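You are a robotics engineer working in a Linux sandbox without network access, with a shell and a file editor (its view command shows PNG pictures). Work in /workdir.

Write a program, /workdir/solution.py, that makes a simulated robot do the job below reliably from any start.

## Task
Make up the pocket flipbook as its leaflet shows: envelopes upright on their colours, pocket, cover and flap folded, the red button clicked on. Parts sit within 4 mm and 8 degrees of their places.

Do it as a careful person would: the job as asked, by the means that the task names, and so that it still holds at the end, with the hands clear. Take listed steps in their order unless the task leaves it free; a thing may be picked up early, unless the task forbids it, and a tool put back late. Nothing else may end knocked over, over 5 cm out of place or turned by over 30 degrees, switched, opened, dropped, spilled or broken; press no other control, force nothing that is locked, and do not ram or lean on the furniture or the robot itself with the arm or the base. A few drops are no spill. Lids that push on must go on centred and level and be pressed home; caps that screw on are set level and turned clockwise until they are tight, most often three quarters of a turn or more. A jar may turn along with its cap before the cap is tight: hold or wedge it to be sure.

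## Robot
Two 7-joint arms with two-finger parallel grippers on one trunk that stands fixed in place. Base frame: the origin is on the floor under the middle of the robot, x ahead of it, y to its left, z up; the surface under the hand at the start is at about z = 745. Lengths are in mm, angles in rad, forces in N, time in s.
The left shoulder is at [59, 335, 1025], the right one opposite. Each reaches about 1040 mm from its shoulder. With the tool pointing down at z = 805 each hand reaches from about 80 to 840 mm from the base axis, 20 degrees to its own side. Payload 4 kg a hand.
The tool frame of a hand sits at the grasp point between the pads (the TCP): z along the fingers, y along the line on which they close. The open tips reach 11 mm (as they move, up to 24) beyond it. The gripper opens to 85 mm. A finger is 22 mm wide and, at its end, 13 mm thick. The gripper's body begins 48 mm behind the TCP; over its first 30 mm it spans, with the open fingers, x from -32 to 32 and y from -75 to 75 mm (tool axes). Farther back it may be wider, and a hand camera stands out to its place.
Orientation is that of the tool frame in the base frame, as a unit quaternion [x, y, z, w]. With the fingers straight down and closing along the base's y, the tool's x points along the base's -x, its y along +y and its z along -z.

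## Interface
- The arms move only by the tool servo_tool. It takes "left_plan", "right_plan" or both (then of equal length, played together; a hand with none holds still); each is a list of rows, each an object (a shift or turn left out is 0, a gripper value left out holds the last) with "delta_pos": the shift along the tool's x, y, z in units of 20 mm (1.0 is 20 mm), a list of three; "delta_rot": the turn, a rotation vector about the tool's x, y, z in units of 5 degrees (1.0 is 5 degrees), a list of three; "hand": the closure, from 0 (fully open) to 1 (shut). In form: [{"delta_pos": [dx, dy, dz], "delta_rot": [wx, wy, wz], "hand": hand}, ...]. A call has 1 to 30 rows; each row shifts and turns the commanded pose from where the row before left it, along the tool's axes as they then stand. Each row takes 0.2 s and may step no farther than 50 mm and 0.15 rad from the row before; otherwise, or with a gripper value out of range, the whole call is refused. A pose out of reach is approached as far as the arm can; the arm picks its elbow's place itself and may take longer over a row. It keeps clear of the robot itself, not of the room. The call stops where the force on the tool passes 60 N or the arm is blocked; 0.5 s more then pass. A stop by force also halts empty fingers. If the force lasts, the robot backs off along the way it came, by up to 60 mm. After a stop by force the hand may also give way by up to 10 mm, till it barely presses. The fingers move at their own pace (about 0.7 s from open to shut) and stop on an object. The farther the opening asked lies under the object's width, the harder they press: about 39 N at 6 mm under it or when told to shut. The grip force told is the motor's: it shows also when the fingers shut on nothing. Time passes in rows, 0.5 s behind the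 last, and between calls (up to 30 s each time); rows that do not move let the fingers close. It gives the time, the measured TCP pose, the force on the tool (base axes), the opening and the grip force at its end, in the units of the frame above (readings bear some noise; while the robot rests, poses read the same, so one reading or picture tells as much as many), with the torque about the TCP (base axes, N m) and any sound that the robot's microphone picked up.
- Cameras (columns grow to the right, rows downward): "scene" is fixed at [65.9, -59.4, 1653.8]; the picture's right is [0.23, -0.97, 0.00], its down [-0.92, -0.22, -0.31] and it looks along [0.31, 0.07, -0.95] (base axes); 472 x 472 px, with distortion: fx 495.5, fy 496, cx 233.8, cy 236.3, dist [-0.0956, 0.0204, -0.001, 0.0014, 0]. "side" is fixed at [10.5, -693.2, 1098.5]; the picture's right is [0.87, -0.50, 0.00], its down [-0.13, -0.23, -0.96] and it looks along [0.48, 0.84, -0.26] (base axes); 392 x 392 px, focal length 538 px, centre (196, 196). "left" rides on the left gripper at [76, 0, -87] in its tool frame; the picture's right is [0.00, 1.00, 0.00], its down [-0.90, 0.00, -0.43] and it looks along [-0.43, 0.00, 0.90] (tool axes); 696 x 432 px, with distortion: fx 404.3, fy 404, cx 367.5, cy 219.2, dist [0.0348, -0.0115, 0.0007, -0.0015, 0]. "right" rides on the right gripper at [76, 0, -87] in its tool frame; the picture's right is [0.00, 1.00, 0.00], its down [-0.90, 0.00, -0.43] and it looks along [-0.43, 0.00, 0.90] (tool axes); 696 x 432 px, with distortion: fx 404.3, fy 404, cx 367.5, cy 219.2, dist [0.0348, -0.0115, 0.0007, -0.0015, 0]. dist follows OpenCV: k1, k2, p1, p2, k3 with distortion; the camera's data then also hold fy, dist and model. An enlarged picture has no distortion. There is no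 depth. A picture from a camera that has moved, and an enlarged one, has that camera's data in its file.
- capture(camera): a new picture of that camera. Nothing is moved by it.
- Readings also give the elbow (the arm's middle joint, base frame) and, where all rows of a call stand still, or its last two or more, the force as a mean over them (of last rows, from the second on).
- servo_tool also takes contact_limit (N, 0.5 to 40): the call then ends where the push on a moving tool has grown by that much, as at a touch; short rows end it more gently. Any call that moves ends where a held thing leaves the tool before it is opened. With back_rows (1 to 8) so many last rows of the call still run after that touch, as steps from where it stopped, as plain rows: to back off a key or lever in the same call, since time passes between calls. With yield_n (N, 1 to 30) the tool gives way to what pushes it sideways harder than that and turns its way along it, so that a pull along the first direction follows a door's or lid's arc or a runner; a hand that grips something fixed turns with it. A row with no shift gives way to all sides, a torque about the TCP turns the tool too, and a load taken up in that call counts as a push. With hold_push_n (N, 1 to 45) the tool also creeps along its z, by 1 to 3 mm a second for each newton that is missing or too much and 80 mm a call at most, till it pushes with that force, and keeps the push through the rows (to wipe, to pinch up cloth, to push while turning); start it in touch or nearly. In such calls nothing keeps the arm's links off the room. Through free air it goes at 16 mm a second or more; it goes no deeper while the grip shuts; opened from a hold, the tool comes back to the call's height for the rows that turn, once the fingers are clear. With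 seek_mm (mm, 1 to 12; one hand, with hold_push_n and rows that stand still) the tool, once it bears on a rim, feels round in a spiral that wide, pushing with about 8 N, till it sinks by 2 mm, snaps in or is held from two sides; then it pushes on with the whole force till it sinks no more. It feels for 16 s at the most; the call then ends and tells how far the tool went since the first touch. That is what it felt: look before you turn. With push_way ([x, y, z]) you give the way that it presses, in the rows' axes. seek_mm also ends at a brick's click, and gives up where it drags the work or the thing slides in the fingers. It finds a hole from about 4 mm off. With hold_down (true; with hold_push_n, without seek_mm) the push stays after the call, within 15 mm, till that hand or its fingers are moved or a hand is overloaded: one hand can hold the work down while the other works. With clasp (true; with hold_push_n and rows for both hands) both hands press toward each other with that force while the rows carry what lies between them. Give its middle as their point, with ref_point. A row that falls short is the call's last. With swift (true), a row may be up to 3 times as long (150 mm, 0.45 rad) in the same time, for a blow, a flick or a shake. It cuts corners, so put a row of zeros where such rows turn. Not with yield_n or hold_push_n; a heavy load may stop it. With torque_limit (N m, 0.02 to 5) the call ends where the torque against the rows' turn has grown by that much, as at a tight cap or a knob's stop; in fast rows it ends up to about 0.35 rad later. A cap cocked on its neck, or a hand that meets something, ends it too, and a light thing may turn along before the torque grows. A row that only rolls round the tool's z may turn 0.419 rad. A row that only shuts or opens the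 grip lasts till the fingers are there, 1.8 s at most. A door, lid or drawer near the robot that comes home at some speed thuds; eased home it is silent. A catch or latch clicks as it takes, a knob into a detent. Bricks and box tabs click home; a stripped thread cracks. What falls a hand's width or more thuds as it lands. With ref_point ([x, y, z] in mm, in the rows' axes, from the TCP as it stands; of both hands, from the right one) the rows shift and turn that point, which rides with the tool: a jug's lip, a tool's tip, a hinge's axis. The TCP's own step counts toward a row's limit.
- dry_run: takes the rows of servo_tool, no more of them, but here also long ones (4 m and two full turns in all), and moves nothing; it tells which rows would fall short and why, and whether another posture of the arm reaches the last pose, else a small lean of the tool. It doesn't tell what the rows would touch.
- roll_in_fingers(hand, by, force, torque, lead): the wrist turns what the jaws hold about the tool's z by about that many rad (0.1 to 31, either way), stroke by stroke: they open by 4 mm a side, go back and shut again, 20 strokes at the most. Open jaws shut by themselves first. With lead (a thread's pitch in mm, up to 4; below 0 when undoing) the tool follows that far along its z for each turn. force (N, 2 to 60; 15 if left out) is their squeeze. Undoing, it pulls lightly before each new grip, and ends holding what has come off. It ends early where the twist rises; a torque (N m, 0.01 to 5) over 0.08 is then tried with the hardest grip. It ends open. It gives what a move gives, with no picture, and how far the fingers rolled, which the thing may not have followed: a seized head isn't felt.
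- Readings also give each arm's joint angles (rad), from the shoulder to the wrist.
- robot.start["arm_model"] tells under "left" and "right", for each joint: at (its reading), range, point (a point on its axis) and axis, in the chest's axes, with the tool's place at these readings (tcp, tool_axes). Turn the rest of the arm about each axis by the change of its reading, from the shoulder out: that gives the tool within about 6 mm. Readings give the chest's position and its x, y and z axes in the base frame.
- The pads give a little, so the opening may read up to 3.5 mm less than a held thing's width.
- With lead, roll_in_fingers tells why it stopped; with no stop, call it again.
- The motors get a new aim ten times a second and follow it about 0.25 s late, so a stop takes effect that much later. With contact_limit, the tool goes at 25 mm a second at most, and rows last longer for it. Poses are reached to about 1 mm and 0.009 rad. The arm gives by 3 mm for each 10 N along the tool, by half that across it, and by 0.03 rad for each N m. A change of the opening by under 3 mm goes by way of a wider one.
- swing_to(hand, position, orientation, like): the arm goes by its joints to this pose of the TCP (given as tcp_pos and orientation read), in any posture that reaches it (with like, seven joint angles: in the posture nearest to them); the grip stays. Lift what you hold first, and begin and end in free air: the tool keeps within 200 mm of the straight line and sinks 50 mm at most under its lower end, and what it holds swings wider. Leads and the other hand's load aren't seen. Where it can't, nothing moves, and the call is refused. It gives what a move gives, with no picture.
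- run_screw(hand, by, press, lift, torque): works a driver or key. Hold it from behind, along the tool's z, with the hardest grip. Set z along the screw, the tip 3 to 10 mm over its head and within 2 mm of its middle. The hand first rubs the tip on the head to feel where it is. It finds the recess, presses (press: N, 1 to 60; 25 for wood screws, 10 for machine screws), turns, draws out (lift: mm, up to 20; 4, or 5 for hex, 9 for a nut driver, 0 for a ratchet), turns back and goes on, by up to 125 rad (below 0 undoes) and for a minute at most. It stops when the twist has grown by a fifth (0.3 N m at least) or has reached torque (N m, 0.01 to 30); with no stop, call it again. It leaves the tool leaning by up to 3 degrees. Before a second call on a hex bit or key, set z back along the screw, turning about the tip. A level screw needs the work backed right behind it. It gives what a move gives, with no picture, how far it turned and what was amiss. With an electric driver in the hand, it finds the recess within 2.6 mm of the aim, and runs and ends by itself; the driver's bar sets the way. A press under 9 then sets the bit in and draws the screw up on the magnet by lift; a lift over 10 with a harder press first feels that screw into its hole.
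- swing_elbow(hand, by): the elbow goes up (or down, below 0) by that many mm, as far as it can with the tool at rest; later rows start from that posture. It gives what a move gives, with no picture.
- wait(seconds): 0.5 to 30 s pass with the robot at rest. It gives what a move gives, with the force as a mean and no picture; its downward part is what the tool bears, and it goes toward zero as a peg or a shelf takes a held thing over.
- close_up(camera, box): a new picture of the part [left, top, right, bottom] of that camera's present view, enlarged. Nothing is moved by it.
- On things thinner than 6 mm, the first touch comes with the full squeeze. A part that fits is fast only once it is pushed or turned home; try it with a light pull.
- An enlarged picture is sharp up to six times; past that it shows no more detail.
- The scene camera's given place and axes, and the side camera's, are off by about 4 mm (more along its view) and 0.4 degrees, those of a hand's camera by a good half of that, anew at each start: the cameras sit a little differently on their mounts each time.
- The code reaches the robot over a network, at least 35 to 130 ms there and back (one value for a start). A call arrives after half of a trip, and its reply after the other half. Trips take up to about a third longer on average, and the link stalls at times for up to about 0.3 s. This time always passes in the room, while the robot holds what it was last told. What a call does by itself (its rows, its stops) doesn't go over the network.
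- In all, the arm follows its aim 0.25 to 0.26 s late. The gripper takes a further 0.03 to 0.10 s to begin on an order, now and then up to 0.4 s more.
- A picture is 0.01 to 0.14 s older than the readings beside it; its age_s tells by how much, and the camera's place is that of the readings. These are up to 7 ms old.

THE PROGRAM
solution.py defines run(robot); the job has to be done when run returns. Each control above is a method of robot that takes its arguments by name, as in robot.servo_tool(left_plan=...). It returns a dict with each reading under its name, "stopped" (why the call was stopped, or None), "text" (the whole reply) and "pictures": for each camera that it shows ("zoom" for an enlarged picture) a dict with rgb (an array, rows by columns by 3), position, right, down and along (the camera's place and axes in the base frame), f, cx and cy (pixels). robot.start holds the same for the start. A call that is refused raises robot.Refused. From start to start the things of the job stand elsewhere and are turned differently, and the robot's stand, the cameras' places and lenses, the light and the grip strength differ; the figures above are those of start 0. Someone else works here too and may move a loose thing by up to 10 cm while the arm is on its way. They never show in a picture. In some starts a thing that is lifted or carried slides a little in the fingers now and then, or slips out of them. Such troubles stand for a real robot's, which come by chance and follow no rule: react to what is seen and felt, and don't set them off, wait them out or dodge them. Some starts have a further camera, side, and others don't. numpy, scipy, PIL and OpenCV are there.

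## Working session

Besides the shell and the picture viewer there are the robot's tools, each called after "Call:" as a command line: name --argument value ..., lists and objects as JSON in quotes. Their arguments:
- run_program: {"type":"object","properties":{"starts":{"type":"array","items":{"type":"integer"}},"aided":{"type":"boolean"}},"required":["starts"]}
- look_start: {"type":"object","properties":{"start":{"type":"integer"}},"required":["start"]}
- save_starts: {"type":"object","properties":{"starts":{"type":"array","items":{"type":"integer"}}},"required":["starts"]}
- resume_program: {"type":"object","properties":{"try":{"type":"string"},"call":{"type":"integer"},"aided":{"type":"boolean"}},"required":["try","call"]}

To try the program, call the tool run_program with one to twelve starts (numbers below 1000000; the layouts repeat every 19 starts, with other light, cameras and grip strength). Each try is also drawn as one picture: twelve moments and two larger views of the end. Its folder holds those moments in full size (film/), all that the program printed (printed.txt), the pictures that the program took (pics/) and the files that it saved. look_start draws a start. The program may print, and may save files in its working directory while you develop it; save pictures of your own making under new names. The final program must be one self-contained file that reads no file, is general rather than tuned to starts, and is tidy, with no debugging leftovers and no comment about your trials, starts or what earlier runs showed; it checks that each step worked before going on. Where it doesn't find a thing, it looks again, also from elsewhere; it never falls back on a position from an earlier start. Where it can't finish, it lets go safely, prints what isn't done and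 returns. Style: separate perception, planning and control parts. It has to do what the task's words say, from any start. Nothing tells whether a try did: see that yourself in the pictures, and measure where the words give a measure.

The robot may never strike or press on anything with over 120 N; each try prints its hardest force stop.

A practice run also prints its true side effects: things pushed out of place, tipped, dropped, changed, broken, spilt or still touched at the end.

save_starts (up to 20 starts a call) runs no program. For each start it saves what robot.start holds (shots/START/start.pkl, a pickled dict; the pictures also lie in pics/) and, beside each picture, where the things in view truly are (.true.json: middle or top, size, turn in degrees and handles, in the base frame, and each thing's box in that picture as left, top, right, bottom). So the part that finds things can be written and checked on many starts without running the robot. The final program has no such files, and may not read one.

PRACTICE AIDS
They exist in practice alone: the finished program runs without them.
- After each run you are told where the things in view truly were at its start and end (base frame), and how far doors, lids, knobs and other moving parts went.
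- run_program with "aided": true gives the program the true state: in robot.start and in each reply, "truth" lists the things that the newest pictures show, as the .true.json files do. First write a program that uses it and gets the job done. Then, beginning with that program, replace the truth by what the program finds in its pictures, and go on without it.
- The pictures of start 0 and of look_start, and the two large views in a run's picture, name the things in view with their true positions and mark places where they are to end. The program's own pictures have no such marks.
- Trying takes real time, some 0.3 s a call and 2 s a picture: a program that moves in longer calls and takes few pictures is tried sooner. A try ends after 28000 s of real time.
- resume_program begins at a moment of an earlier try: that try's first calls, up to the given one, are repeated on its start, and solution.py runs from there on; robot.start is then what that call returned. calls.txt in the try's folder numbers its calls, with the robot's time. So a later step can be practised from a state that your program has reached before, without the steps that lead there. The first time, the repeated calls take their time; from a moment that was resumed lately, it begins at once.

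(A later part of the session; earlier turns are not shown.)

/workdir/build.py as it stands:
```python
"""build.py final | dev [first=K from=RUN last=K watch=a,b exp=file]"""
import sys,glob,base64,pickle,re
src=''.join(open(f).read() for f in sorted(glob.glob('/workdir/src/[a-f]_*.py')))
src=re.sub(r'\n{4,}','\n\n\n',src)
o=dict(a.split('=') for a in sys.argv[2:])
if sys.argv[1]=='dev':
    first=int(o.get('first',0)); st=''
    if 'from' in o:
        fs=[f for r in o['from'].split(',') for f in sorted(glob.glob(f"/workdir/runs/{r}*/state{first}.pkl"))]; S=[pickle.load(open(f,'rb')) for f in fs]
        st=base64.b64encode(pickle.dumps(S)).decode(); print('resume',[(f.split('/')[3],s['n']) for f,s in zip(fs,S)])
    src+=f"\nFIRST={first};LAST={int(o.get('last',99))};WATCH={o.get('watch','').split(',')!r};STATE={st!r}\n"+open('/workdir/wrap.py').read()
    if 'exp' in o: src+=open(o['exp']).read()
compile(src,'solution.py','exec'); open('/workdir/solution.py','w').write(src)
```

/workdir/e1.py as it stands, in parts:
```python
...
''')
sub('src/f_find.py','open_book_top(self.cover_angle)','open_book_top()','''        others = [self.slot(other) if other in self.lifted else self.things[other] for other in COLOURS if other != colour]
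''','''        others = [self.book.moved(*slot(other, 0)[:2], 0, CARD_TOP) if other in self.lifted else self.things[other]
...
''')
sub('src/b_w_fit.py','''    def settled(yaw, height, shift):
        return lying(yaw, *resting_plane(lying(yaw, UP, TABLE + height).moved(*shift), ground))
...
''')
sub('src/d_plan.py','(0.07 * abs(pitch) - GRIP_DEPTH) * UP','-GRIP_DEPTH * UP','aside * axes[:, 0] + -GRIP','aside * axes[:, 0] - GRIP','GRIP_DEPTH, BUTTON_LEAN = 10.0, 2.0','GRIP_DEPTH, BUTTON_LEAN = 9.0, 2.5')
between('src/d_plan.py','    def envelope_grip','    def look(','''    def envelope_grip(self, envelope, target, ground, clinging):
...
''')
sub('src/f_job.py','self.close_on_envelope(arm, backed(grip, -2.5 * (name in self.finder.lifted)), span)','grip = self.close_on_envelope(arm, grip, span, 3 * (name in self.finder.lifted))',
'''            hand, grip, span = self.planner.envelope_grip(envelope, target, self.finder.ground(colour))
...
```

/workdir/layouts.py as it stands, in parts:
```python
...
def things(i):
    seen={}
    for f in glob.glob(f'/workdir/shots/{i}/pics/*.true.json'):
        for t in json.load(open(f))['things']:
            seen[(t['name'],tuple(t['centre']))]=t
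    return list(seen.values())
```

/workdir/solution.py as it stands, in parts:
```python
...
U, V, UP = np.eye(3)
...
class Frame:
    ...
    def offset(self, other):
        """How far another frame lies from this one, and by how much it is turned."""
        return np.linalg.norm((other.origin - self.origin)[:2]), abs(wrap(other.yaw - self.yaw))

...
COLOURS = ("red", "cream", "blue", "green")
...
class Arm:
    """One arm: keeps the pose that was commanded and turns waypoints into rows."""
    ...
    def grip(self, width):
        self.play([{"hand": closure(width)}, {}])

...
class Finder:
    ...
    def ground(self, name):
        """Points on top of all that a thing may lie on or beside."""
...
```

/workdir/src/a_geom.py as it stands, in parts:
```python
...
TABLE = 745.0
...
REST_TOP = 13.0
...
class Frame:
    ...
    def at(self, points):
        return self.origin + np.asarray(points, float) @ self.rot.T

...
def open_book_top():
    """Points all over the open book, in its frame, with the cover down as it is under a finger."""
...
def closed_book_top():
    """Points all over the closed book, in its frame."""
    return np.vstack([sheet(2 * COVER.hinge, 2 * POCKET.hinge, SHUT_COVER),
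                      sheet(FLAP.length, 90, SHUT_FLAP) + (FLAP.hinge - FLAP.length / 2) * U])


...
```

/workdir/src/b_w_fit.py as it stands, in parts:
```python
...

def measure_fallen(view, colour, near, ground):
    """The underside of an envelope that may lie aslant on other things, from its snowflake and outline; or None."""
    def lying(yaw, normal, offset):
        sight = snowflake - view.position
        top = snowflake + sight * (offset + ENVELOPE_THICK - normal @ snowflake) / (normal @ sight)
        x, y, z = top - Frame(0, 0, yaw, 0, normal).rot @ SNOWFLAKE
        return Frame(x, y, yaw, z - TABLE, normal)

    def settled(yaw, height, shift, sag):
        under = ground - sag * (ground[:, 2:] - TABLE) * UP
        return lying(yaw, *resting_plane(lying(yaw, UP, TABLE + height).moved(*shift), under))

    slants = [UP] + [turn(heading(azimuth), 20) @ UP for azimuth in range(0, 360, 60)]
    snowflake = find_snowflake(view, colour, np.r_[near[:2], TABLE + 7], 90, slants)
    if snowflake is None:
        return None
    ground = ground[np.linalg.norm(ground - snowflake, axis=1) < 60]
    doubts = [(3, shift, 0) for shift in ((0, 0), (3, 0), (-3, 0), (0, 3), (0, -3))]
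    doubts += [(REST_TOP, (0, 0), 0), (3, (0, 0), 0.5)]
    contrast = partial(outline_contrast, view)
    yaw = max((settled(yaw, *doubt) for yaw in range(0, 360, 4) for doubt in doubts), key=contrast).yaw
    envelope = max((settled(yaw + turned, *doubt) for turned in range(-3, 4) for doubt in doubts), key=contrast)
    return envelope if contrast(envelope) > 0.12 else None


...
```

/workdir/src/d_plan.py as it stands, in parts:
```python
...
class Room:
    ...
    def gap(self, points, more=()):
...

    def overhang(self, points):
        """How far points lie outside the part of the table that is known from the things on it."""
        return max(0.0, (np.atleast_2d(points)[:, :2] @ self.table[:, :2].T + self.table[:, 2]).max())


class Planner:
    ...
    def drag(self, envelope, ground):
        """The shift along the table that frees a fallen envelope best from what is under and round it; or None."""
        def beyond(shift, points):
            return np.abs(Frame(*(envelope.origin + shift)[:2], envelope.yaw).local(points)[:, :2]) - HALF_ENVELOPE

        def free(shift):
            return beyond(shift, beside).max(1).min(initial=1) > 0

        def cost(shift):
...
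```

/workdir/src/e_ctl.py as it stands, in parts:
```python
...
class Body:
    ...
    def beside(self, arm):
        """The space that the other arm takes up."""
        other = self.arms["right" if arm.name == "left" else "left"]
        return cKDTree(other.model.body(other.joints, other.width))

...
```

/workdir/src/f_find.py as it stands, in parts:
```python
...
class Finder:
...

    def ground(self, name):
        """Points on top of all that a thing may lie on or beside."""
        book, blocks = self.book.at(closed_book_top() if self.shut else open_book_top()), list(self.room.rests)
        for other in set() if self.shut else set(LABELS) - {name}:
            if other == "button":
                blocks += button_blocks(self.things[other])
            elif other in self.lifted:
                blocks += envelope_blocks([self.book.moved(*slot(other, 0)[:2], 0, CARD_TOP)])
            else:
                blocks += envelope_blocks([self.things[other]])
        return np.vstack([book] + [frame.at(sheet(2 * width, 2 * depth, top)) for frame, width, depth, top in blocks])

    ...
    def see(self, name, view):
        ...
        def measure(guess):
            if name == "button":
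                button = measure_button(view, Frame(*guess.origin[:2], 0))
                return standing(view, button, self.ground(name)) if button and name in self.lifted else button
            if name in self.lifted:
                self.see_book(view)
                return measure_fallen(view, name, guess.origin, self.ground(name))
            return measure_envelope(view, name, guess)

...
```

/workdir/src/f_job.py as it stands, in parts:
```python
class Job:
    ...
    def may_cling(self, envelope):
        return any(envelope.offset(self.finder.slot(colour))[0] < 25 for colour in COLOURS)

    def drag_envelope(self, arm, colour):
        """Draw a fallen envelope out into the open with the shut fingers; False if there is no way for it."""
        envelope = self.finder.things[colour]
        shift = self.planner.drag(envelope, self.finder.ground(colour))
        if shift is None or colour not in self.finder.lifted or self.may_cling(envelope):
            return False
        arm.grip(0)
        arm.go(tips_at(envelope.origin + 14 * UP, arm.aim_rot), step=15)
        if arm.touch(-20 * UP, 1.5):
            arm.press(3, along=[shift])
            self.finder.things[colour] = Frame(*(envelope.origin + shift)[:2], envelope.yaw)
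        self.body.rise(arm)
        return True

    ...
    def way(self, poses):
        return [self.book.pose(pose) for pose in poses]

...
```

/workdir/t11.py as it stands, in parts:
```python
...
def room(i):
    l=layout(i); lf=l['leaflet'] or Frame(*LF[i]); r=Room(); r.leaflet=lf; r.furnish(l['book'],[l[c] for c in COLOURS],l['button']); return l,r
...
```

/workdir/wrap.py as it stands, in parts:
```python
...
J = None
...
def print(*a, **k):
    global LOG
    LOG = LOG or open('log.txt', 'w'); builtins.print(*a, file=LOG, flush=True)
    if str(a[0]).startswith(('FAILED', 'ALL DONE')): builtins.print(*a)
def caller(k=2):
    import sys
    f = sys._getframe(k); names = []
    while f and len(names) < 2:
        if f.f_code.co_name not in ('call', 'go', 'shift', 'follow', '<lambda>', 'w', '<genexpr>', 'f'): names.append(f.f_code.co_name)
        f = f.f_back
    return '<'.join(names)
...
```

```bash
cd /workdir; python - <<'E'
import re
p='src/d_plan.py'; s=open(p).read()
s=s.replace('''    def overhang(self, points):
''','''    def on_rest(self, thing):
        return any(thing.offset(rest)[0] < 15 for rest, *_ in self.rests)

    def overhang(self, points):
''')
s=s.replace('''        def free(shift):
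            return beyond(shift, beside).max(1).min(initial=1) > 0
''','''        def hand_room(shift):
            return min(60, self.room.gap(np.array([envelope.origin + shift + 80 * UP]), self.room.kit))

        def free(shift):
            return beyond(shift, beside).max(1).min(initial=1) > 0 and hand_room(shift) > hand_room(stay) - 1
''')
open(p,'w').write(s)
p='src/f_job.py'; s=open(p).read()
s=s.replace('''        """Draw a fallen envelope out into the open with the shut fingers; False if there is no way for it."""
        envelope = self.finder.things[colour]
        shift = self.planner.drag(envelope, self.finder.ground(colour))
        if shift is None or colour not in self.finder.lifted or self.may_cling(envelope):
            return False
''','''        """Draw a fallen envelope out into the open with the shut fingers; False if there is no need or no way."""
        envelope = self.finder.things[colour]
        shift = self.planner.drag(envelope, self.finder.ground(colour))
        if shift is None or colour not in self.finder.lifted or self.may_cling(envelope) or self.room.on_rest(envelope):
            return False
''')
open(p,'w').write(s)
E
diff -r src old/src_122
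cat > exp_drop2.py <<'E'

# own drop test: each envelope is let go once just after its first lift
DROPS = set()
_shift = Arm.shift
def shift_drop(self, by, **k):
    r = _shift(self, by, **k)
    if caller(2).startswith('take') and k.get('step') == 8 and self.width > 40:
        name = [c for c in COLOURS if c in J.finder.lifted][-1]
        if name not in DROPS:
            DROPS.add(name); self.grip(self.width + 5); print('   DROP', name)
    return r
Arm.shift = shift_drop
E
python build.py dev last=5 exp=exp_drop2.py; tail -20 solution.py | head -8
```

```text
diff -r src/d_plan.py old/src_122/d_plan.py
218,220d217
<     def on_rest(self, thing):
<         return any(thing.offset(rest)[0] < 15 for rest, *_ in self.rests)
< 
311,313d307
<         def hand_room(shift):
<             return min(60, self.room.gap(np.array([envelope.origin + shift + 80 * UP]), self.room.kit))
< 
315c309
<             return beyond(shift, beside).max(1).min(initial=1) > 0 and hand_room(shift) > hand_room(stay) - 1
---
>             return beyond(shift, beside).max(1).min(initial=1) > 0
diff -r src/f_job.py old/src_122/f_job.py
192c192
<         """Draw a fallen envelope out into the open with the shut fingers; False if there is no need or no way."""
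---
>         """Draw a fallen envelope out into the open with the shut fingers; False if there is no way for it."""
195c195
<         if shift is None or colour not in self.finder.lifted or self.may_cling(envelope) or self.room.on_rest(envelope):
---
>         if shift is None or colour not in self.finder.lifted or self.may_cling(envelope):
        try: step()
        except (Failed, robot.Refused) as e:
            print('FAILED', name, e); J.book and info('failed')
            with suppress(Failed, robot.Refused): J.let_go()
            return
        if k >= 6: info(f'done{k}')
    print('ALL DONE', tap.n, J.left.readings['t'])
log(Planner, 'drag', lambda s, r, a, k: print(' DRAG', J.book.local(a[0].origin), r is not None and r @ J.book.rot))
```

Call:
run_program --starts '[300,22,32,35,24,29]' --aided true

```text
start 300: the program ran to its end; ended at 527 s after 252 calls; force stops 0; side effects: none; picture: runs/123_start300/film.png
truly, at the start (base frame, mm): scored flipbook middle [430.0, -76.0, 755.0], turned -97.0 degrees; hook-backed envelope middle [520.0, 108.0, 759.0], turned -87.0 degrees; hook-backed envelope middle [309.0, -249.0, 759.0], turned -97.0 degrees; hook-backed envelope middle [394.0, -259.0, 759.0], turned -97.0 degrees; hook-backed envelope middle [434.0, 103.0, 759.0], turned -87.0 degrees; closure button middle [529.0, -309.0, 751.0], turned 77.0 degrees; snowy roof middle [422.0, 198.0, 775.0], turned -90.0 degrees; window wall middle [519.0, 230.0, 780.0], turned -90.0 degrees; envelope rest middle [477.0, 105.0, 751.0], turned 3.0 degrees; tall fir half middle [581.0, 210.0, 797.0], turned -90.0 degrees; scored flipbook cover middle [442.0, 16.0, 751.0], turned to 6.9 degrees (shut 90.0, open 0.0); gable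 wall middle [581.0, 294.0, 806.0], turned -90.0 degrees; battery tea light middle [320.0, 205.0, 763.0], turned -90.0 degrees; short fir half middle [519.0, 314.0, 785.0], turned -90.0 degrees; scored flipbook spine middle [436.0, -29.0, 746.0], turned to -0.0 degrees (shut 90.0, open 0.0); envelope rest middle [352.0, -254.0, 751.0], turned -7.0 degrees
truly, at the end (base frame, mm): scored flipbook middle [431.0, -86.0, 755.0], turned -98.0 degrees; hook-backed envelope middle [474.0, 0.0, 748.0], turned -98.0 degrees; hook-backed envelope middle [413.0, 12.0, 748.0], turned -98.0 degrees; hook-backed envelope middle [463.0, -89.0, 748.0], turned -98.0 degrees; hook-backed envelope middle [400.0, -81.0, 748.0], turned -98.0 degrees; closure button middle [523.0, -14.0, 751.0], turned 77.0 degrees; scored flipbook cover middle [443.0, 7.0, 746.0], turned to 3.3 degrees (shut 90.0, open 0.0); scored flipbook spine middle [437.0, -39.0, 746.0], turned to -3.0 degrees (shut 90.0, open 0.0); scored flipbook gusset middle [369.0, -78.0, 746.0], turned to 0.9 degrees (shut 90.0, open 0.0); scored flipbook pocket middle [352.0, -87.0, 751.0], turned to 20.0 degrees (shut 90.0, open 0.0); envelope rest middle [477.0, 105.0, 751.0], turned 3.0 degrees; scored flipbook wing middle [425.0, -134.0, 746.0], turned to 0.5 degrees (shut 90.0, open 0.0); scored flipbook closure flap middle [422.0, -156.0, 752.0], turned to 22.0 degrees (shut 90.0, open 0.0); snowy roof middle [422.0, 198.0, 775.0], turned -90.0 degrees; battery tea light middle [320.0, 205.0, 763.0], turned -90.0 degrees; window wall middle [519.0, 230.0, 780.0], turned -90.0 degrees
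truly, parts that move: scored flipbook cover turns from 90 (shut) to 0 (open) degrees: 6.9 at the start, 2.8 to 6.9 on the way, 3.3 at the end; scored flipbook spine turns from 90 (shut) to 0 (open) degrees: -0 at the start, -3.2 to 0.5 on the way, -3 at the end; scored flipbook gusset turns from 90 (shut) to 0 (open) degrees: -0 at the start, -0 to 0.9 on the way, 0.9 at the end; scored flipbook pocket turns from 90 (shut) to 0 (open) degrees: 20 at the start, 20 to 20 on the way, 20 at the end; scored flipbook wing turns from 90 (shut) to 0 (open) degrees: -0 at the start, -0 to 0.5 on the way, 0.5 at the end; scored flipbook closure flap turns from 90 (shut) to 0 (open) degrees: 22 at the start, 22 to 22 on the way, 22 at the end
ALL DONE 252 527.1

start 22: the program ran to its end; ended at 459 s after 236 calls; force stops 0; side effects: none; picture: runs/123_start22/film.png
truly, at the start (base frame, mm): scored flipbook middle [452.0, -33.0, 755.0], turned -86.0 degrees; hook-backed envelope middle [480.0, 137.0, 759.0], turned -80.0 degrees; hook-backed envelope middle [407.0, -232.0, 759.0], turned -90.0 degrees; hook-backed envelope middle [493.0, -233.0, 759.0], turned -90.0 degrees; hook-backed envelope middle [395.0, 122.0, 759.0], turned -80.0 degrees; closure button middle [461.0, -135.0, 751.0], turned -157.0 degrees; scored flipbook cover middle [446.0, 60.0, 751.0], turned to 6.9 degrees (shut 90.0, open 0.0); envelope rest middle [438.0, 130.0, 751.0], turned 10.0 degrees; snowy roof middle [472.0, 248.0, 775.0], turned -90.0 degrees; window wall middle [569.0, 280.0, 780.0], turned -90.0 degrees; tall fir half middle [631.0, 260.0, 797.0], turned -90.0 degrees; pocket flipbook leaflet middle [668.0, -84.0, 878.0], turned -90.0 degrees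; scored flipbook spine middle [449.0, 14.0, 746.0], turned to -0.0 degrees (shut 90.0, open 0.0); envelope rest middle [450.0, -233.0, 751.0], turned 0.0 degrees; scored flipbook closure flap middle [458.0, -103.0, 752.0], turned to 22.0 degrees (shut 90.0, open 0.0); gable wall middle [631.0, 344.0, 806.0], turned -90.0 degrees
truly, at the end (base frame, mm): scored flipbook middle [458.0, -34.0, 755.0], turned -86.0 degrees; hook-backed envelope middle [483.0, 62.0, 748.0], turned -86.0 degrees; hook-backed envelope middle [420.0, 58.0, 748.0], turned -86.0 degrees; hook-backed envelope middle [487.0, -31.0, 748.0], turned -84.0 degrees; hook-backed envelope middle [427.0, -36.0, 748.0], turned -86.0 degrees; closure button middle [461.0, -135.0, 751.0], turned -157.0 degrees; scored flipbook cover middle [451.0, 60.0, 746.0], turned to 3.3 degrees (shut 90.0, open 0.0); scored flipbook spine middle [454.0, 14.0, 746.0], turned to -3.0 degrees (shut 90.0, open 0.0); envelope rest middle [438.0, 132.0, 751.0], turned 9.0 degrees; scored flipbook gusset middle [395.0, -38.0, 746.0], turned to 0.9 degrees (shut 90.0, open 0.0); scored flipbook pocket middle [380.0, -50.0, 751.0], turned to 20.0 degrees (shut 90.0, open 0.0); scored flipbook wing middle [461.0, -82.0, 746.0], turned to 0.4 degrees (shut 90.0, open 0.0); scored flipbook closure flap middle [462.0, -104.0, 752.0], turned to 22.0 degrees (shut 90.0, open 0.0); snowy roof middle [472.0, 248.0, 775.0], turned -90.0 degrees; battery tea light middle [370.0, 255.0, 763.0], turned -90.0 degrees; window wall middle [569.0, 280.0, 780.0], turned -90.0 degrees
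truly, parts that move: scored flipbook cover turns from 90 (shut) to 0 (open) degrees: 6.9 at the start, 2.8 to 6.9 on the way, 3.3 at the end; scored flipbook spine turns from 90 (shut) to 0 (open) degrees: -0 at the start, -3.2 to 0.5 on the way, -3 at the end; scored flipbook closure flap turns from 90 (shut) to 0 (open) degrees: 22 at the start, 22 to 22 on the way, 22 at the end; scored flipbook wing turns from 90 (shut) to 0 (open) degrees: -0 at the start, -0 to 0.5 on the way, 0.4 at the end; scored flipbook pocket turns from 90 (shut) to 0 (open) degrees: 20 at the start, 20 to 20 on the way, 20 at the end; scored flipbook gusset turns from 90 (shut) to 0 (open) degrees: -0 at the start, -0 to 0.9 on the way, 0.9 at the end
ALL DONE 236 458.6

start 32: the program ran to its end; ended at 705 s after 354 calls; force stops 0; side effects: none; picture: runs/123_start32/film.png
truly, at the start (base frame, mm): scored flipbook middle [381.0, -88.0, 755.0], turned -74.0 degrees; hook-backed envelope middle [397.0, 87.0, 759.0], turned -91.0 degrees; hook-backed envelope middle [323.0, -283.0, 759.0], turned -106.0 degrees; hook-backed envelope middle [405.0, -306.0, 759.0], turned -106.0 degrees; hook-backed envelope middle [311.0, 88.0, 759.0], turned -91.0 degrees; closure button middle [279.0, -41.0, 751.0], turned -109.0 degrees; tall fir half middle [531.0, 210.0, 797.0], turned -90.0 degrees; window wall middle [469.0, 230.0, 780.0], turned -90.0 degrees; envelope rest middle [364.0, -294.0, 751.0], turned -16.0 degrees; snowy roof middle [372.0, 198.0, 775.0], turned -90.0 degrees; envelope rest middle [354.0, 87.0, 751.0], turned -1.0 degrees; gable wall middle [531.0, 294.0, 806.0], turned -90.0 degrees; scored flipbook closure flap middle [401.0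, -156.0, 752.0], turned to 22.0 degrees (shut 90.0, open 0.0); scored flipbook cover middle [355.0, 1.0, 751.0], turned to 6.9 degrees (shut 90.0, open 0.0); pocket flipbook leaflet middle [626.0, -107.0, 878.0], turned -87.0 degrees; short fir half middle [469.0, 314.0, 785.0], turned -90.0 degrees
truly, at the end (base frame, mm): scored flipbook middle [411.0, -86.0, 755.0], turned -93.0 degrees; hook-backed envelope middle [447.0, 5.0, 748.0], turned -93.0 degrees; hook-backed envelope middle [384.0, 9.0, 748.0], turned -93.0 degrees; hook-backed envelope middle [442.0, -89.0, 748.0], turned -93.0 degrees; hook-backed envelope middle [381.0, -84.0, 748.0], turned -93.0 degrees; closure button middle [336.0, 17.0, 751.0], turned -108.0 degrees; scored flipbook cover middle [415.0, 7.0, 746.0], turned to 3.3 degrees (shut 90.0, open 0.0); scored flipbook spine middle [413.0, -39.0, 746.0], turned to -3.0 degrees (shut 90.0, open 0.0); envelope rest middle [354.0, 87.0, 751.0], turned -1.0 degrees; scored flipbook gusset middle [348.0, -83.0, 746.0], turned to 1.0 degrees (shut 90.0, open 0.0); scored flipbook pocket middle [331.0, -94.0, 751.0], turned to 20.0 degrees (shut 90.0, open 0.0); scored flipbook wing middle [408.0, -135.0, 746.0], turned to 0.6 degrees (shut 90.0, open 0.0); scored flipbook closure flap middle [407.0, -157.0, 753.0], turned to 22.0 degrees (shut 90.0, open 0.0); snowy roof middle [372.0, 198.0, 775.0], turned -90.0 degrees; window wall middle [469.0, 230.0, 780.0], turned -90.0 degrees; battery tea light middle [270.0, 205.0, 763.0], turned -90.0 degrees
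truly, parts that move: scored flipbook closure flap turns from 90 (shut) to 0 (open) degrees: 22 at the start, 22 to 22 on the way, 22 at the end; scored flipbook cover turns from 90 (shut) to 0 (open) degrees: 6.9 at the start, 2.9 to 6.9 on the way, 3.3 at the end; scored flipbook spine turns from 90 (shut) to 0 (open) degrees: -0 at the start, -3.2 to 0.5 on the way, -3 at the end; scored flipbook gusset turns from 90 (shut) to 0 (open) degrees: -0 at the start, -0 to 1.1 on the way, 1 at the end; scored flipbook wing turns from 90 (shut) to 0 (open) degrees: -0 at the start, -0 to 1 on the way, 0.6 at the end; scored flipbook pocket turns from 90 (shut) to 0 (open) degrees: 20 at the start, 20 to 20 on the way, 20 at the end
ALL DONE 354 704.8

start 35: the program ran to its end; ended at 494 s after 275 calls; force stops 0; side effects: none; picture: runs/123_start35/film.png
truly, at the start (base frame, mm): scored flipbook middle [429.0, -41.0, 755.0], turned -100.0 degrees; hook-backed envelope middle [398.0, 151.0, 759.0], turned -88.0 degrees; hook-backed envelope middle [331.0, -211.0, 759.0], turned -110.0 degrees; hook-backed envelope middle [412.0, -240.0, 759.0], turned -110.0 degrees; hook-backed envelope middle [312.0, 148.0, 759.0], turned -88.0 degrees; closure button middle [368.0, -125.0, 751.0], turned 73.0 degrees; window wall middle [519.0, 280.0, 780.0], turned -90.0 degrees; tall fir half middle [581.0, 260.0, 797.0], turned -90.0 degrees; pocket flipbook leaflet middle [629.0, -63.0, 878.0], turned -86.0 degrees; snowy roof middle [422.0, 248.0, 775.0], turned -90.0 degrees; gable wall middle [581.0, 344.0, 806.0], turned -90.0 degrees; envelope rest middle [371.0, -226.0, 751.0], turned -20.0 degrees; scored flipbook closure flap middle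 [417.0, -110.0, 752.0], turned to 22.0 degrees (shut 90.0, open 0.0); short fir half middle [519.0, 364.0, 785.0], turned -90.0 degrees; scored flipbook wing middle [420.0, -89.0, 746.0], turned to -0.0 degrees (shut 90.0, open 0.0); envelope rest middle [355.0, 150.0, 751.0], turned 2.0 degrees
truly, at the end (base frame, mm): scored flipbook middle [428.0, -42.0, 755.0], turned -99.0 degrees; hook-backed envelope middle [474.0, 47.0, 748.0], turned -99.0 degrees; hook-backed envelope middle [414.0, 55.0, 748.0], turned -99.0 degrees; hook-backed envelope middle [460.0, -46.0, 748.0], turned -99.0 degrees; hook-backed envelope middle [399.0, -38.0, 748.0], turned -99.0 degrees; closure button middle [279.0, 4.0, 751.0], turned 67.0 degrees; scored flipbook cover middle [443.0, 51.0, 746.0], turned to 3.3 degrees (shut 90.0, open 0.0); scored flipbook spine middle [436.0, 5.0, 746.0], turned to -3.0 degrees (shut 90.0, open 0.0); scored flipbook gusset middle [367.0, -32.0, 746.0], turned to 0.9 degrees (shut 90.0, open 0.0); envelope rest middle [355.0, 150.0, 751.0], turned 2.0 degrees; scored flipbook pocket middle [349.0, -40.0, 751.0], turned to 20.0 degrees (shut 90.0, open 0.0); scored flipbook wing middle [421.0, -90.0, 746.0], turned to 0.5 degrees (shut 90.0, open 0.0); scored flipbook closure flap middle [417.0, -111.0, 752.0], turned to 22.0 degrees (shut 90.0, open 0.0); snowy roof middle [422.0, 248.0, 775.0], turned -90.0 degrees; battery tea light middle [320.0, 255.0, 763.0], turned -90.0 degrees; pocket flipbook leaflet middle [629.0, -63.0, 878.0], turned -86.0 degrees
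truly, parts that move: scored flipbook closure flap turns from 90 (shut) to 0 (open) degrees: 22 at the start, 22 to 22 on the way, 22 at the end; scored flipbook wing turns from 90 (shut) to 0 (open) degrees: -0 at the start, -0 to 0.5 on the way, 0.5 at the end; scored flipbook spine turns from 90 (shut) to 0 (open) degrees: -0 at the start, -3.2 to 0.5 on the way, -3 at the end; scored flipbook cover turns from 90 (shut) to 0 (open) degrees: 6.9 at the start, 2.2 to 6.9 on the way, 3.3 at the end; scored flipbook gusset turns from 90 (shut) to 0 (open) degrees: -0 at the start, -0 to 0.9 on the way, 0.9 at the end; scored flipbook pocket turns from 90 (shut) to 0 (open) degrees: 20 at the start, 20 to 20 on the way, 20 at the end
ALL DONE 275 494.0

start 24: the program ran to its end; ended at 532 s after 283 calls; force stops 0; side effects: none; picture: runs/123_start24/film.png
truly, at the start (base frame, mm): scored flipbook middle [381.0, -38.0, 755.0], turned -96.0 degrees; hook-backed envelope middle [412.0, 212.0, 759.0], turned -87.0 degrees; hook-backed envelope middle [297.0, -158.0, 759.0], turned -106.0 degrees; hook-backed envelope middle [379.0, -182.0, 759.0], turned -106.0 degrees; hook-backed envelope middle [326.0, 207.0, 759.0], turned -87.0 degrees; closure button middle [276.0, 118.0, 751.0], turned 149.0 degrees; tall fir half middle [531.0, 310.0, 797.0], turned -90.0 degrees; window wall middle [469.0, 330.0, 780.0], turned -90.0 degrees; gable wall middle [531.0, 394.0, 806.0], turned -90.0 degrees; snowy roof middle [372.0, 298.0, 775.0], turned -90.0 degrees; short fir half middle [469.0, 414.0, 785.0], turned -90.0 degrees; envelope rest middle [369.0, 210.0, 751.0], turned 3.0 degrees; pocket flipbook leaflet middle [608.0, 22.0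, 878.0], turned -77.0 degrees; scored flipbook closure flap middle [374.0, -108.0, 752.0], turned to 22.0 degrees (shut 90.0, open 0.0); envelope rest middle [338.0, -170.0, 751.0], turned -16.0 degrees; scored flipbook wing middle [376.0, -86.0, 746.0], turned to -0.0 degrees (shut 90.0, open 0.0)
truly, at the end (base frame, mm): scored flipbook middle [387.0, -29.0, 755.0], turned -96.0 degrees; hook-backed envelope middle [428.0, 62.0, 748.0], turned -96.0 degrees; hook-backed envelope middle [368.0, 69.0, 748.0], turned -96.0 degrees; hook-backed envelope middle [417.0, -32.0, 748.0], turned -97.0 degrees; hook-backed envelope middle [358.0, -25.0, 748.0], turned -96.0 degrees; closure button middle [276.0, 118.0, 751.0], turned 149.0 degrees; scored flipbook cover middle [398.0, 64.0, 746.0], turned to 3.2 degrees (shut 90.0, open 0.0); scored flipbook spine middle [393.0, 18.0, 746.0], turned to -3.1 degrees (shut 90.0, open 0.0); scored flipbook gusset middle [325.0, -22.0, 746.0], turned to 0.9 degrees (shut 90.0, open 0.0); scored flipbook pocket middle [308.0, -32.0, 751.0], turned to 20.0 degrees (shut 90.0, open 0.0); envelope rest middle [369.0, 210.0, 751.0], turned 3.0 degrees; scored flipbook wing middle [382.0, -77.0, 746.0], turned to 0.5 degrees (shut 90.0, open 0.0); scored flipbook closure flap middle [380.0, -99.0, 752.0], turned to 22.0 degrees (shut 90.0, open 0.0); snowy roof middle [372.0, 298.0, 775.0], turned -90.0 degrees; pocket flipbook leaflet middle [608.0, 22.0, 878.0], turned -77.0 degrees; envelope rest middle [338.0, -170.0, 751.0], turned -16.0 degrees
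truly, parts that move: scored flipbook closure flap turns from 90 (shut) to 0 (open) degrees: 22 at the start, 22 to 22 on the way, 22 at the end; scored flipbook wing turns from 90 (shut) to 0 (open) degrees: -0 at the start, -0 to 0.6 on the way, 0.5 at the end; scored flipbook spine turns from 90 (shut) to 0 (open) degrees: -0 at the start, -3.2 to 0.5 on the way, -3.1 at the end; scored flipbook cover turns from 90 (shut) to 0 (open) degrees: 6.9 at the start, 2.8 to 6.9 on the way, 3.2 at the end; scored flipbook gusset turns from 90 (shut) to 0 (open) degrees: -0 at the start, -0 to 0.9 on the way, 0.9 at the end; scored flipbook pocket turns from 90 (shut) to 0 (open) degrees: 20 at the start, 20 to 20 on the way, 20 at the end
ALL DONE 283 531.6

start 29: the program ran to its end; ended at 469 s after 262 calls; force stops 0; side effects: none; picture: runs/123_start29/film.png
truly, at the start (base frame, mm): scored flipbook middle [428.0, 43.0, 755.0], turned -67.0 degrees; hook-backed envelope middle [527.0, 235.0, 759.0], turned -103.0 degrees; hook-backed envelope middle [409.0, -123.0, 759.0], turned -86.0 degrees; hook-backed envelope middle [495.0, -117.0, 759.0], turned -86.0 degrees; hook-backed envelope middle [443.0, 255.0, 759.0], turned -103.0 degrees; closure button middle [338.0, -78.0, 751.0], turned -162.0 degrees; envelope rest middle [452.0, -120.0, 751.0], turned 4.0 degrees; scored flipbook closure flap middle [455.0, -22.0, 752.0], turned to 22.0 degrees (shut 90.0, open 0.0); scored flipbook wing middle [447.0, -2.0, 746.0], turned to -0.0 degrees (shut 90.0, open 0.0); scored flipbook pocket middle [360.0, 3.0, 751.0], turned to 20.0 degrees (shut 90.0, open 0.0); scored flipbook cover middle [393.0, 129.0, 751.0], turned to 6.9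 degrees (shut 90.0, open 0.0); envelope rest middle [485.0, 245.0, 751.0], turned -13.0 degrees; snowy roof middle [472.0, 348.0, 775.0], turned -90.0 degrees; scored flipbook gusset middle [371.0, 19.0, 746.0], turned to -0.0 degrees (shut 90.0, open 0.0); scored flipbook spine middle [410.0, 87.0, 746.0], turned to -0.0 degrees (shut 90.0, open 0.0); battery tea light middle [370.0, 355.0, 763.0], turned -90.0 degrees
truly, at the end (base frame, mm): scored flipbook middle [430.0, 43.0, 755.0], turned -67.0 degrees; hook-backed envelope middle [421.0, 141.0, 748.0], turned -67.0 degrees; hook-backed envelope middle [366.0, 116.0, 748.0], turned -67.0 degrees; hook-backed envelope middle [459.0, 57.0, 748.0], turned -66.0 degrees; hook-backed envelope middle [402.0, 31.0, 748.0], turned -67.0 degrees; closure button middle [473.0, 155.0, 751.0], turned -163.0 degrees; scored flipbook cover middle [393.0, 129.0, 746.0], turned to 3.3 degrees (shut 90.0, open 0.0); scored flipbook spine middle [411.0, 87.0, 746.0], turned to -3.0 degrees (shut 90.0, open 0.0); scored flipbook gusset middle [372.0, 19.0, 746.0], turned to 0.9 degrees (shut 90.0, open 0.0); scored flipbook pocket middle [362.0, 2.0, 751.0], turned to 20.0 degrees (shut 90.0, open 0.0); scored flipbook wing middle [449.0, -1.0, 746.0], turned to 0.5 degrees (shut 90.0, open 0.0); scored flipbook closure flap middle [457.0, -21.0, 752.0], turned to 22.0 degrees (shut 90.0, open 0.0); envelope rest middle [485.0, 245.0, 751.0], turned -13.0 degrees; battery tea light middle [370.0, 355.0, 763.0], turned -90.0 degrees; snowy roof middle [472.0, 348.0, 775.0], turned -90.0 degrees; envelope rest middle [452.0, -120.0, 751.0], turned 4.0 degrees
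truly, parts that move: scored flipbook closure flap turns from 90 (shut) to 0 (open) degrees: 22 at the start, 22 to 22 on the way, 22 at the end; scored flipbook wing turns from 90 (shut) to 0 (open) degrees: -0 at the start, -0 to 0.5 on the way, 0.5 at the end; scored flipbook pocket turns from 90 (shut) to 0 (open) degrees: 20 at the start, 20 to 20 on the way, 20 at the end; scored flipbook cover turns from 90 (shut) to 0 (open) degrees: 6.9 at the start, 2.8 to 6.9 on the way, 3.3 at the end; scored flipbook gusset turns from 90 (shut) to 0 (open) degrees: -0 at the start, -0 to 0.9 on the way, 0.9 at the end; scored flipbook spine turns from 90 (shut) to 0 (open) degrees: -0 at the start, -3.2 to 0.5 on the way, -3 at the end
ALL DONE 262 469.1
```

```bash
cd /workdir; cp old/cand_122.py solution.py; for s in 300 22 32 35 24 29; do echo "--- $s: drops $(grep -c DROP runs/123_start$s/log.txt) takefail $(grep -c 'TAKE FAILED' runs/123_start$s/log.txt) drag $(grep -c DRAG runs/123_start$s/log.txt) presses $(grep -c 'press_envelope.*press' runs/123_start$s/log.txt)"; done; grep -vE "grip|snowflake|follow" runs/123_start32/log.txt | cut -c1-170 | sed -n 1,140p
```

```text
--- 300: drops 4 takefail 4 drag 4 presses 4
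--- 22: drops 4 takefail 5 drag 4 presses 4
--- 32: drops 4 takefail 8 drag 8 presses 4
--- 35: drops 4 takefail 4 drag 4 presses 4
--- 24: drops 4 takefail 4 drag 4 presses 4
--- 29: drops 4 takefail 4 drag 4 presses 4
== 0 finding the parts @call 0 t=0
 20 see red True (396.5,87.9,-90.4,h13) err [0.9 0.5] -0.6 z12 t0
 22 see cream True (310.9,88.4,-90.4,h13) err [0.4 0.1] -0.6 z12 t0
 25 see blue True (404.4,-306.8,-105.7,h13) err [-0.9  0.4] -0.3 z12 t0
 27 see green True (321.4,-283.6,-105.8,h13) err [-1.   1.3] -0.2 z12 t0
 29 see button True (277.8,-41.5,0.0,h0) err [1.2 0.5] -109.0 z4 t0
 corr [-0.9  1.9  1.6  0.   0.3] [-1.8 -0.2  0.5 -0.2 -0.1] [-3.  6.  0.  0.  0.] book (380.3,-88.7,-73.7,h0) leaflet (528.5,-107.1,-85.7,h0)
== 1 making room @call 29 t=91
 book_place [ 9. 33.] -20 -120 0.0
 button_place [ -37.6 -139.4] [-10.  85.]
 32 see button True (278.0,-41.2,0.0,h0) err [1.  0.2] -109.0 z4 t0
 43 move_button<make_room r touch True [ 27.6 116.2   5.2] F [-0. -0.  0.] w18.0/41
 48 see button True (499.8,-83.3,0.0,h0) err [1.2 0.3] -109.0 z4 t0
 button_place [-10.3  84.8] None
 53 book True (381.2,-88.3,-73.6,h0) 7.7 err [-0.3 -0.1] -0.4 z8 t0
 54 slide_book<make_room l touch True [-5.4 -0.7  1.5] F [0. 0. 1.] w85.4/0
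 55 level<slide_book l press  [-4.4 -0.1  1.4] F [ 0. -0.  4.] w85.4/0
   level [-0.04, 0.03, -0.04] [-0.3 -0. ] [-4.4 -0.1  1.4]
 56 slide_book<make_room l press  [ 6.2 35.7  1.3] F [-1. -2.  6.] w85.7/1
 61 book True (405.7,-87.0,-87.2,h0) 7.3 err [-0.9  1.4] 0.2 z8 t0
 button_place [-10.3  84.8] [-100. -100.]
 64 see button True (500.3,-83.5,0.0,h0) err [0.7 0.5] -109.0 z4 t0
 74 move_button<make_room r touch True [-108.3  -80.     5.2] F [ 0. -1.  0.] w18.1/41
 79 see button True (321.9,18.6,0.0,h0) err [ 0.1 -0.6] -109.0 z4 t0
 button_place [-100.4  -99.3] None
 82 book True (406.1,-85.8,-87.0,h0) 5.6 err [0.3 0.9] 0.0 z8 t0
 83 slide_book<make_room l touch True [-3.7 -0.3  1.4] F [ 0. -1.  1.] w85.2/0
 84 level<slide_book l press  [-3.5 -0.1  1.2] F [-0.  0.  3.] w85.2/1
   level [-0.04, 0.01, -0.02] [0.2 0. ] [-3.5 -0.1  1.2]
 85 slide_book<make_room l press  [-1.4  9.9  1.2] F [ 1. -3.  6.] w85.3/0
 91 book True (413.0,-87.0,-92.6,h0) 7.1 err [-0.1  1. ] -0.4 z8 t0
 button_place [-100.4  -99.3] [-100.  -85.]
 96 see button True (322.6,18.4,0.0,h0) err [-0.6 -0.4] -109.0 z4 t0
 107 move_button<make_room l touch True [-100.1  -81.4    4.5] F [ 1.  1. -0.] w18.1/41
 112 see button True (335.6,17.3,0.0,h0) err [ 0.4 -0.3] -108.0 z4 t0
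 button_place [-100.1  -85.6] None
== 2 the red envelope @call 112 t=308
 115 see red True (396.8,87.5,-90.5,h13) err [0.5 0.2] -0.5 z12 t0
   DROP red
 126 TAKE FAILED red 1 [-174.5  -24.    35. ] [ 0.7 -0.4 -0.2]
 129 book True (414.5,-85.0,-92.4,h0) 5.6 err [ 2.1 -0.5] -0.6 z8 t0
 129 see red True (400.0,89.1,-90.0,h6) err [ 0.1 -3. ] 0.0 z12 t0
 131 book True (415.3,-85.5,-92.5,h0) 5.2 err [ 1.5 -1.2] -0.5 z8 t0
 131 see red True (397.7,89.2,-90.0,h13) err [ 0.2 -0.7] 0.0 z12 t0
 133 book True (414.7,-85.3,-92.5,h0) 5.4 err [ 1.8 -0.7] -0.5 z8 t0
 133 see red True (396.9,89.0,-91.0,h13) err [-0.   0.1] 1.0 z12 t0
 DRAG [-173.3  -25.4   13. ] False
 142 book True (414.9,-86.1,-92.5,h0) 3.2 err [ 1.  -0.8] -0.5 z8 t0
 147 lay_envelope<put_envelope l touch True [-92.5  42.2   1.6] F [-0. -0.  1.] w61.9/22
 150 book True (414.7,-85.7,-92.4,h0) 1.7 err [ 1.3 -0.6] -0.6 z8 t0
 offset 0.5
 153 press_envelope<put_envelope l touch True [-94.   30.9   3.7] F [1. 0. 0.] w0.0/31
 154 press_envelope<put_envelope l press  [-93.9  30.9   3.3] F [-2. -3. 10.] w0.0/31
== 3 the cream envelope @call 155 t=371
 158 see cream True (311.1,88.6,-90.5,h13) err [ 0.6 -0.1] -0.5 z12 t0
   DROP cream
 169 TAKE FAILED cream 2 [-170.8 -111.    35.5] [-0.2 -0.6 -0.6]
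 172 book True (413.6,-84.7,-92.4,h0) 1.7 err [2.3 0.5] -0.6 z8 t0
 172 see cream True (310.2,90.5,-92.0,h13) err [0.5 0.8] 0.0 z12 t0
 DRAG [-170.8 -110.6   13. ] [45.   1.9  0. ]
 183 book True (414.1,-85.2,-92.4,h0) 1.8 err [ 1.8 -0. ] -0.6 z8 t0
 187 lay_envelope<put_envelope l touch True [  0.9 -42.1   1.7] F [0. 0. 1.] w62.0/22
 190 book True (414.2,-85.8,-92.4,h0) 4.0 err [ 1.2 -0.1] -0.6 z8 t0
 offset 1.1
 193 press_envelope<put_envelope l touch True [  0.2 -31.    3.7] F [ 1. -0. -0.] w0.3/30
 194 press_envelope<put_envelope l press  [  0.2 -31.    3.3] F [-1. -1. 10.] w0.3/31
== 4 the blue envelope @call 195 t=421
 199 see blue True (404.2,-307.0,-105.7,h13) err [-1.2  0.5] -0.3 z12 t0
   DROP blue
 210 TAKE FAILED blue 3 [221.7   0.6  35.9] [ 0.6 -0.2  0.3]
 213 book False (414.2,-85.8,-92.4,h0) 4.0 err [ 1.2 -0.1] -0.6 z8 t0
 213 see blue True (407.0,-308.8,-106.0,h6) err [-1.4 -1.5] 1.0 z12 t0
 215 book False (414.2,-85.8,-92.4,h0) 4.0 err [ 1.2 -0.1] -0.6 z8 t0
 215 see blue True (406.9,-308.5,-106.0,h6) err [-1.2 -1.3] 1.0 z12 t0
 DRAG [222.9   2.1   6.5] [-58.6  13.1   0. ]
 226 book True (413.2,-87.8,-92.8,h0) 3.4 err [-0.9  0.8] -0.2 z8 t0
 231 lay_envelope<put_envelope r touch True [-1.2 42.3  1.8] F [ 0. -0. -0.] w61.8/20
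 234 book True (412.9,-88.5,-92.6,h0) 4.4 err [-1.5  1. ] -0.4 z8 t0
 offset 3.6
 238 book True (414.3,-87.9,-92.7,h0) 5.0 err [-0.9 -0.3] -0.3 z8 t0
 238 see blue True (441.9,-88.4,-93.0,h1) err [-0.4  0.1] 0.0 z2 t0
 242 level<close_on_envelope r press  [-0.7 27.8  3.3] F [ 1. -0.  3.] w53.2/1
  >> 243 servo_tool stopped in row 14 (right hand): the torque grew by the amount asked; the commanded pose is now the measured one ['stopped in row 14 (right hand): the 
 244 level<close_on_envelope r press  [-1.7 29.2  2.3] F [-1.  0.  4.] w52.5/0
   level [0.09, 0.01, 0.0] [0.1 2.3] [-1.7 29.2  2.3]
 247 TAKE FAILED blue 4 [-1.6 29.9  4.8] [-0.6  0.2  0.3]
 251 book True (413.6,-86.9,-92.7,h0) 4.1 err [-0.9  0.3] -0.3 z8 t0
 251 see blue True (442.0,-87.8,-93.0,h1) err [-0.9  1. ] 0.0 z2 t0
 DRAG [-0.3 28.4  0.6] False
 255 level<close_on_envelope r press  [-1.1 28.   3.3] F [ 0. -1.  4.] w53.0/1
  >> 256 servo_tool stopped in row 14 (right hand): the torque grew by the amount asked; the commanded pose is now the measured one ['stopped in row 14 (right hand): the 
 257 level<close_on_envelope r press  [-0.8 30.1  2.2] F [-0.  0.  4.] w53.2/1
   level [-0.05, -0.04, 0.03] [ 0.  -2.2] [-0.8 30.1  2.2]
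 260 TAKE FAILED blue 5 [-1.5 28.1  5. ] [0.2 0.2 0. ]
 263 book True (411.9,-87.0,-92.7,h0) 5.5 err [-1.  1.] -0.3 z8 t0
 263 see blue True (440.2,-87.7,-93.0,h1) err [-0.7  0.8] 0.0 z2 t0
 DRAG [-0.6 28.3  0.6] False
 267 level<close_on_envelope r press  [-11.5  28.7   2.9] F [ 0. -1.  5.] w53.0/2
  >> 268 servo_tool stopped in row 14 (right hand): the torque grew by the amount asked; the commanded pose is now the measured one ['stopped in row 14 (right hand): the 
 269 level<close_on_envelope r press  [-11.6  29.    2.3] F [ 1. -0.  4.] w53.2/0
   level [0.1, -0.03, 0.01] [-0.2  2.4] [-11.6  29.    2.3]
 272 TAKE FAILED blue 6 [-11.8  29.5   4.9] [ 0.6  0.4 -0.8]
 275 book True (410.8,-86.0,-92.6,h0) 4.2 err [-0.1  1.2] -0.4 z8 t0
 275 see blue True (438.8,-86.8,-93.0,h1) err [-0.9  1.2] 0.0 z2 t0
 DRAG [-0.5 28.   0.6] False
 279 level<close_on_envelope r press  [-11.5  28.4   3.4] F [ 0. -0.  3.] w53.2/1
  >> 280 servo_tool stopped in row 14 (right hand): the torque grew by the amount asked; the commanded pose is now the measured one ['stopped in row 14 (right hand): the 
 281 level<close_on_envelope r press  [-11.7  28.9   2.3] F [ 2. -1.  3.] w53.2/1
   level [-0.1, -0.02, 0.06] [ 0.  -2.5] [-11.7  28.9   2.3]
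 284 TAKE FAILED blue 7 [-11.8  28.9   4.9] [ 0.  -0.3 -1.2]
 288 book True (408.8,-86.1,-92.8,h0) 5.4 err [-1.1  1.2] -0.2 z8 t0
 288 see blue True (436.6,-86.9,-93.0,h1) err [-1.   1.4] 0.0 z2 t0
 DRAG [-0.6 27.8  1.2] False
 292 level<close_on_envelope r press  [-0.8 27.7  1.4] F [-1.  1.  4.] w71.0/0
   level [0.03, -0.01, -0.03] [0.1 0.1] [-0.8 27.7  1.4]
 298 book True (409.0,-87.1,-93.1,h0) 4.4 err [-0.2  2. ] 0.1 z8 t0
 304 lay_envelope<put_envelope r touch True [-0.2 31.2  1.8] F [-0. -1.  2.] w62.0/15
 307 book True (409.6,-87.4,-93.0,h0) 5.8 err [-1.4  1.3] -0.0 z8 t0
 offset 0.7
 310 press_envelope<put_envelope r touch True [ 0.4 31.1  3.8] F [ 0. -0.  1.] w0.0/30
 311 press_envelope<put_envelope r press  [ 0.4 31.1  3.5] F [ 1. -2. 11.] w0.0/31
== 5 the green envelope @call 312 t=644
 315 see green True (321.5,-283.9,-105.7,h13) err [-1.2  1.2] -0.3 z12 t0
   DROP green
 326 TAKE FAILED green 8 [203.2 -67.5  35.1] [-0.5  0.3 -0.3]
 329 book False (409.6,-87.4,-93.0,h0) 5.8 err [-1.4  1.3] -0.0 z8 t0
 329 see green True (322.0,-285.2,-106.0,h6) err [-1.1 -0.4] 0.0 z12 t0
 331 book False (409.6,-87.4,-93.0,h0) 5.8 err [-1.4  1.3] -0.0 z8 t0
 331 see green True (322.1,-285.5,-106.0,h6) err [-1.4 -0.5] 0.0 z12 t0
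 DRAG [202.3 -77.2   6.5] [-58.7  12.5   0. ]
 335 level<close_on_envelope r press  [202.2 -78.    1.3] F [-0. -0.  3.] w71.0/1
   level [0.03, -0.06, 0.03] [ 6.9 -0. ] [202.2 -78.    1.3]
 341 book True (409.8,-86.9,-93.0,h0) 5.0 err [-1.   1.1] 0.0 z8 t0
 346 lay_envelope<put_envelope r touch True [-94.  -29.7   2.9] F [-0.  1. -0.] w62.0/14
 349 book True (409.4,-87.0,-93.1,h0) 0.1 err [-1.1  1.5] 0.1 z8 t0
 offset 0.7
 352 press_envelope<put_envelope r touch True [-92.7 -21.1   4.3] F [-1. -1.  1.] w0.0/31
 353 press_envelope<put_envelope r press  [-92.8 -21.1   3.8] F [ 2. -1.  8.] w0.0/31
ALL DONE 354 704.8
```

```bash
cd /workdir; for s in 300 22 32 35 24 29; do grep -E " see (red|cream|blue|green) True" runs/123_start$s/log.txt | grep "z12" | grep -oE ",h[0-9]+" | sort | uniq -c | tr '\n' ' '; grep offset runs/123_start$s/log.txt | tr '\n' ' '; echo; done
python - <<'E'
p='src/b_w_fit.py'; s=open(p).read()
s=s.replace('''def measure_fallen(view, colour, near, ground):
    """The underside of an envelope that may lie aslant on other things, from its snowflake and outline; or None."""
''','''def measure_fallen(view, colour, near, grounds):
    """The underside of an envelope that may lie aslant on other things, from its snowflake and outline; or None.

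    The grounds are what it may lie on: with the book's panels raised, and with them sagging.
    """
''')
s=s.replace('''    def settled(yaw, height, shift, sag):
        under = ground - sag * (ground[:, 2:] - TABLE) * UP
        return''','''    def settled(yaw, height, shift, under):
        return''')
s=s.replace('''    ground = ground[np.linalg.norm(ground - snowflake, axis=1) < 60]
    doubts = [(3, shift, 0) for shift in ((0, 0), (3, 0), (-3, 0), (0, 3), (0, -3))]
    doubts += [(REST_TOP, (0, 0), 0), (3, (0, 0), 0.5)]
''','''    ground, sagging = (points[np.linalg.norm(points - snowflake, axis=1) < 60] for points in grounds)
    doubts = [(3, shift, ground) for shift in ((0, 0), (3, 0), (-3, 0), (0, 3), (0, -3))]
    doubts += [(REST_TOP, (0, 0), ground), (3, (0, 0), sagging)]
''')
open(p,'w').write(s)
p='src/f_find.py'; s=open(p).read()
s=s.replace('''    def ground(self, name):
        """Points on top of all that a thing may lie on or beside."""
        book, blocks = self.book.at(closed_book_top() if self.shut else open_book_top()), list(self.room.rests)
''','''    def ground(self, name, sag=0.0):
        """Points on top of all that a thing may lie on or beside; the book's are lower by the share `sag`."""
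        book = self.book.at((closed_book_top() if self.shut else open_book_top()) * [1, 1, 1 - sag])
        blocks = list(self.room.rests)
''')
s=s.replace('''measure_fallen(view, name, guess.origin, self.ground(name))''','''measure_fallen(view, name, guess.origin, [self.ground(name, sag) for sag in (0, 0.5)])''')
open(p,'w').write(s)
E
diff -r src old/src_122 | grep -c '^[<>]'; grep -n "measure_fallen" *.py | head; grep -vE "grip|snowflake|follow" runs/123_start22/log.txt | cut -c1-150 | grep -B6 -A8 "TAKE FAILED" | sed -n 1,10p >/dev/null; grep -n "TAKE FAILED\|DROP" runs/123_start22/log.txt
```

```text
     12 ,h13       4 ,h6  offset 2.1  offset 1.1  offset 1.4  offset 6.0  offset 0.5 
     10 ,h13       4 ,h6  offset 0.5  offset 0.0  offset 3.0  offset 1.8  offset 3.8  offset 0.7 
     11 ,h13       5 ,h6  offset 0.5  offset 1.1  offset 3.6  offset 0.7  offset 0.7 
     12 ,h13       6 ,h6  offset 4.5  offset 0.5  offset 1.4  offset 0.7  offset 4.6  offset 1.4 
      9 ,h13       6 ,h6  offset 4.0  offset 1.4  offset 1.1  offset 3.6  offset 2.0  offset 3.6  offset 1.8 
     10 ,h13       4 ,h6  offset 9.2  offset 1.1  offset 1.1  offset 1.1  offset 5.9  offset 2.1 
37
exp_rec.py:19:for n in 'spot_book spot_leaflet spot measure_book measure_camera measure_envelope measure_fallen measure_button find_snowflake find_pin shows_pocket_folded shows_book_shut'.split(): rec(n)
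solution.py:586:def measure_fallen(view, colour, near, ground):
solution.py:1565:                return measure_fallen(view, name, guess.origin, self.ground(name))
st.py:30:key=lambda r:r[1]+(':'+[x for x in r[2] if isinstance(x,str)][0][:2] if r[1] in('spot','find_snowflake','measure_envelope','measure_fallen') else '')
t20.py:6:    e=measure_fallen(v,'cream',np.array([404,123.]),F.ground('cream')); print(e and (e.origin,e.yaw,e.normal,outline_contrast(v,e)),time.time()-t)
t32.py:7:    print(n,find_snowflake(v,'blue',near,90),measure_fallen(v,'blue',near,ground))
t32.py:8:    t=time.time(); e=measure_fallen(v,'blue',near,ground); tr=[t for t in v.truth if 'hook' in t['name'] and t['tilt']>15]
t33.py:22:    e=measure_fallen(v,col,np.array([x,y,750.]),ground)
17:   DROP red
19: 42 TAKE FAILED red 1 [-169.7   38.6   35.5] [-1.   0.8  0.2]
42:   DROP cream
44: 83 TAKE FAILED cream 2 [-158.4  -47.    35. ] [ 0.3 -0.2 -0.8]
67:   DROP blue
69: 123 TAKE FAILED blue 3 [203.9  22.   34.3] [0.1 0.5 0.5]
95: 159 TAKE FAILED blue 4 [-1.9 31.   5.5] [ 0.8  0.1 -0.3]
110:   DROP green
112: 182 TAKE FAILED green 5 [194.5 -65.1  36. ] [0.5 0.  0.3]
```

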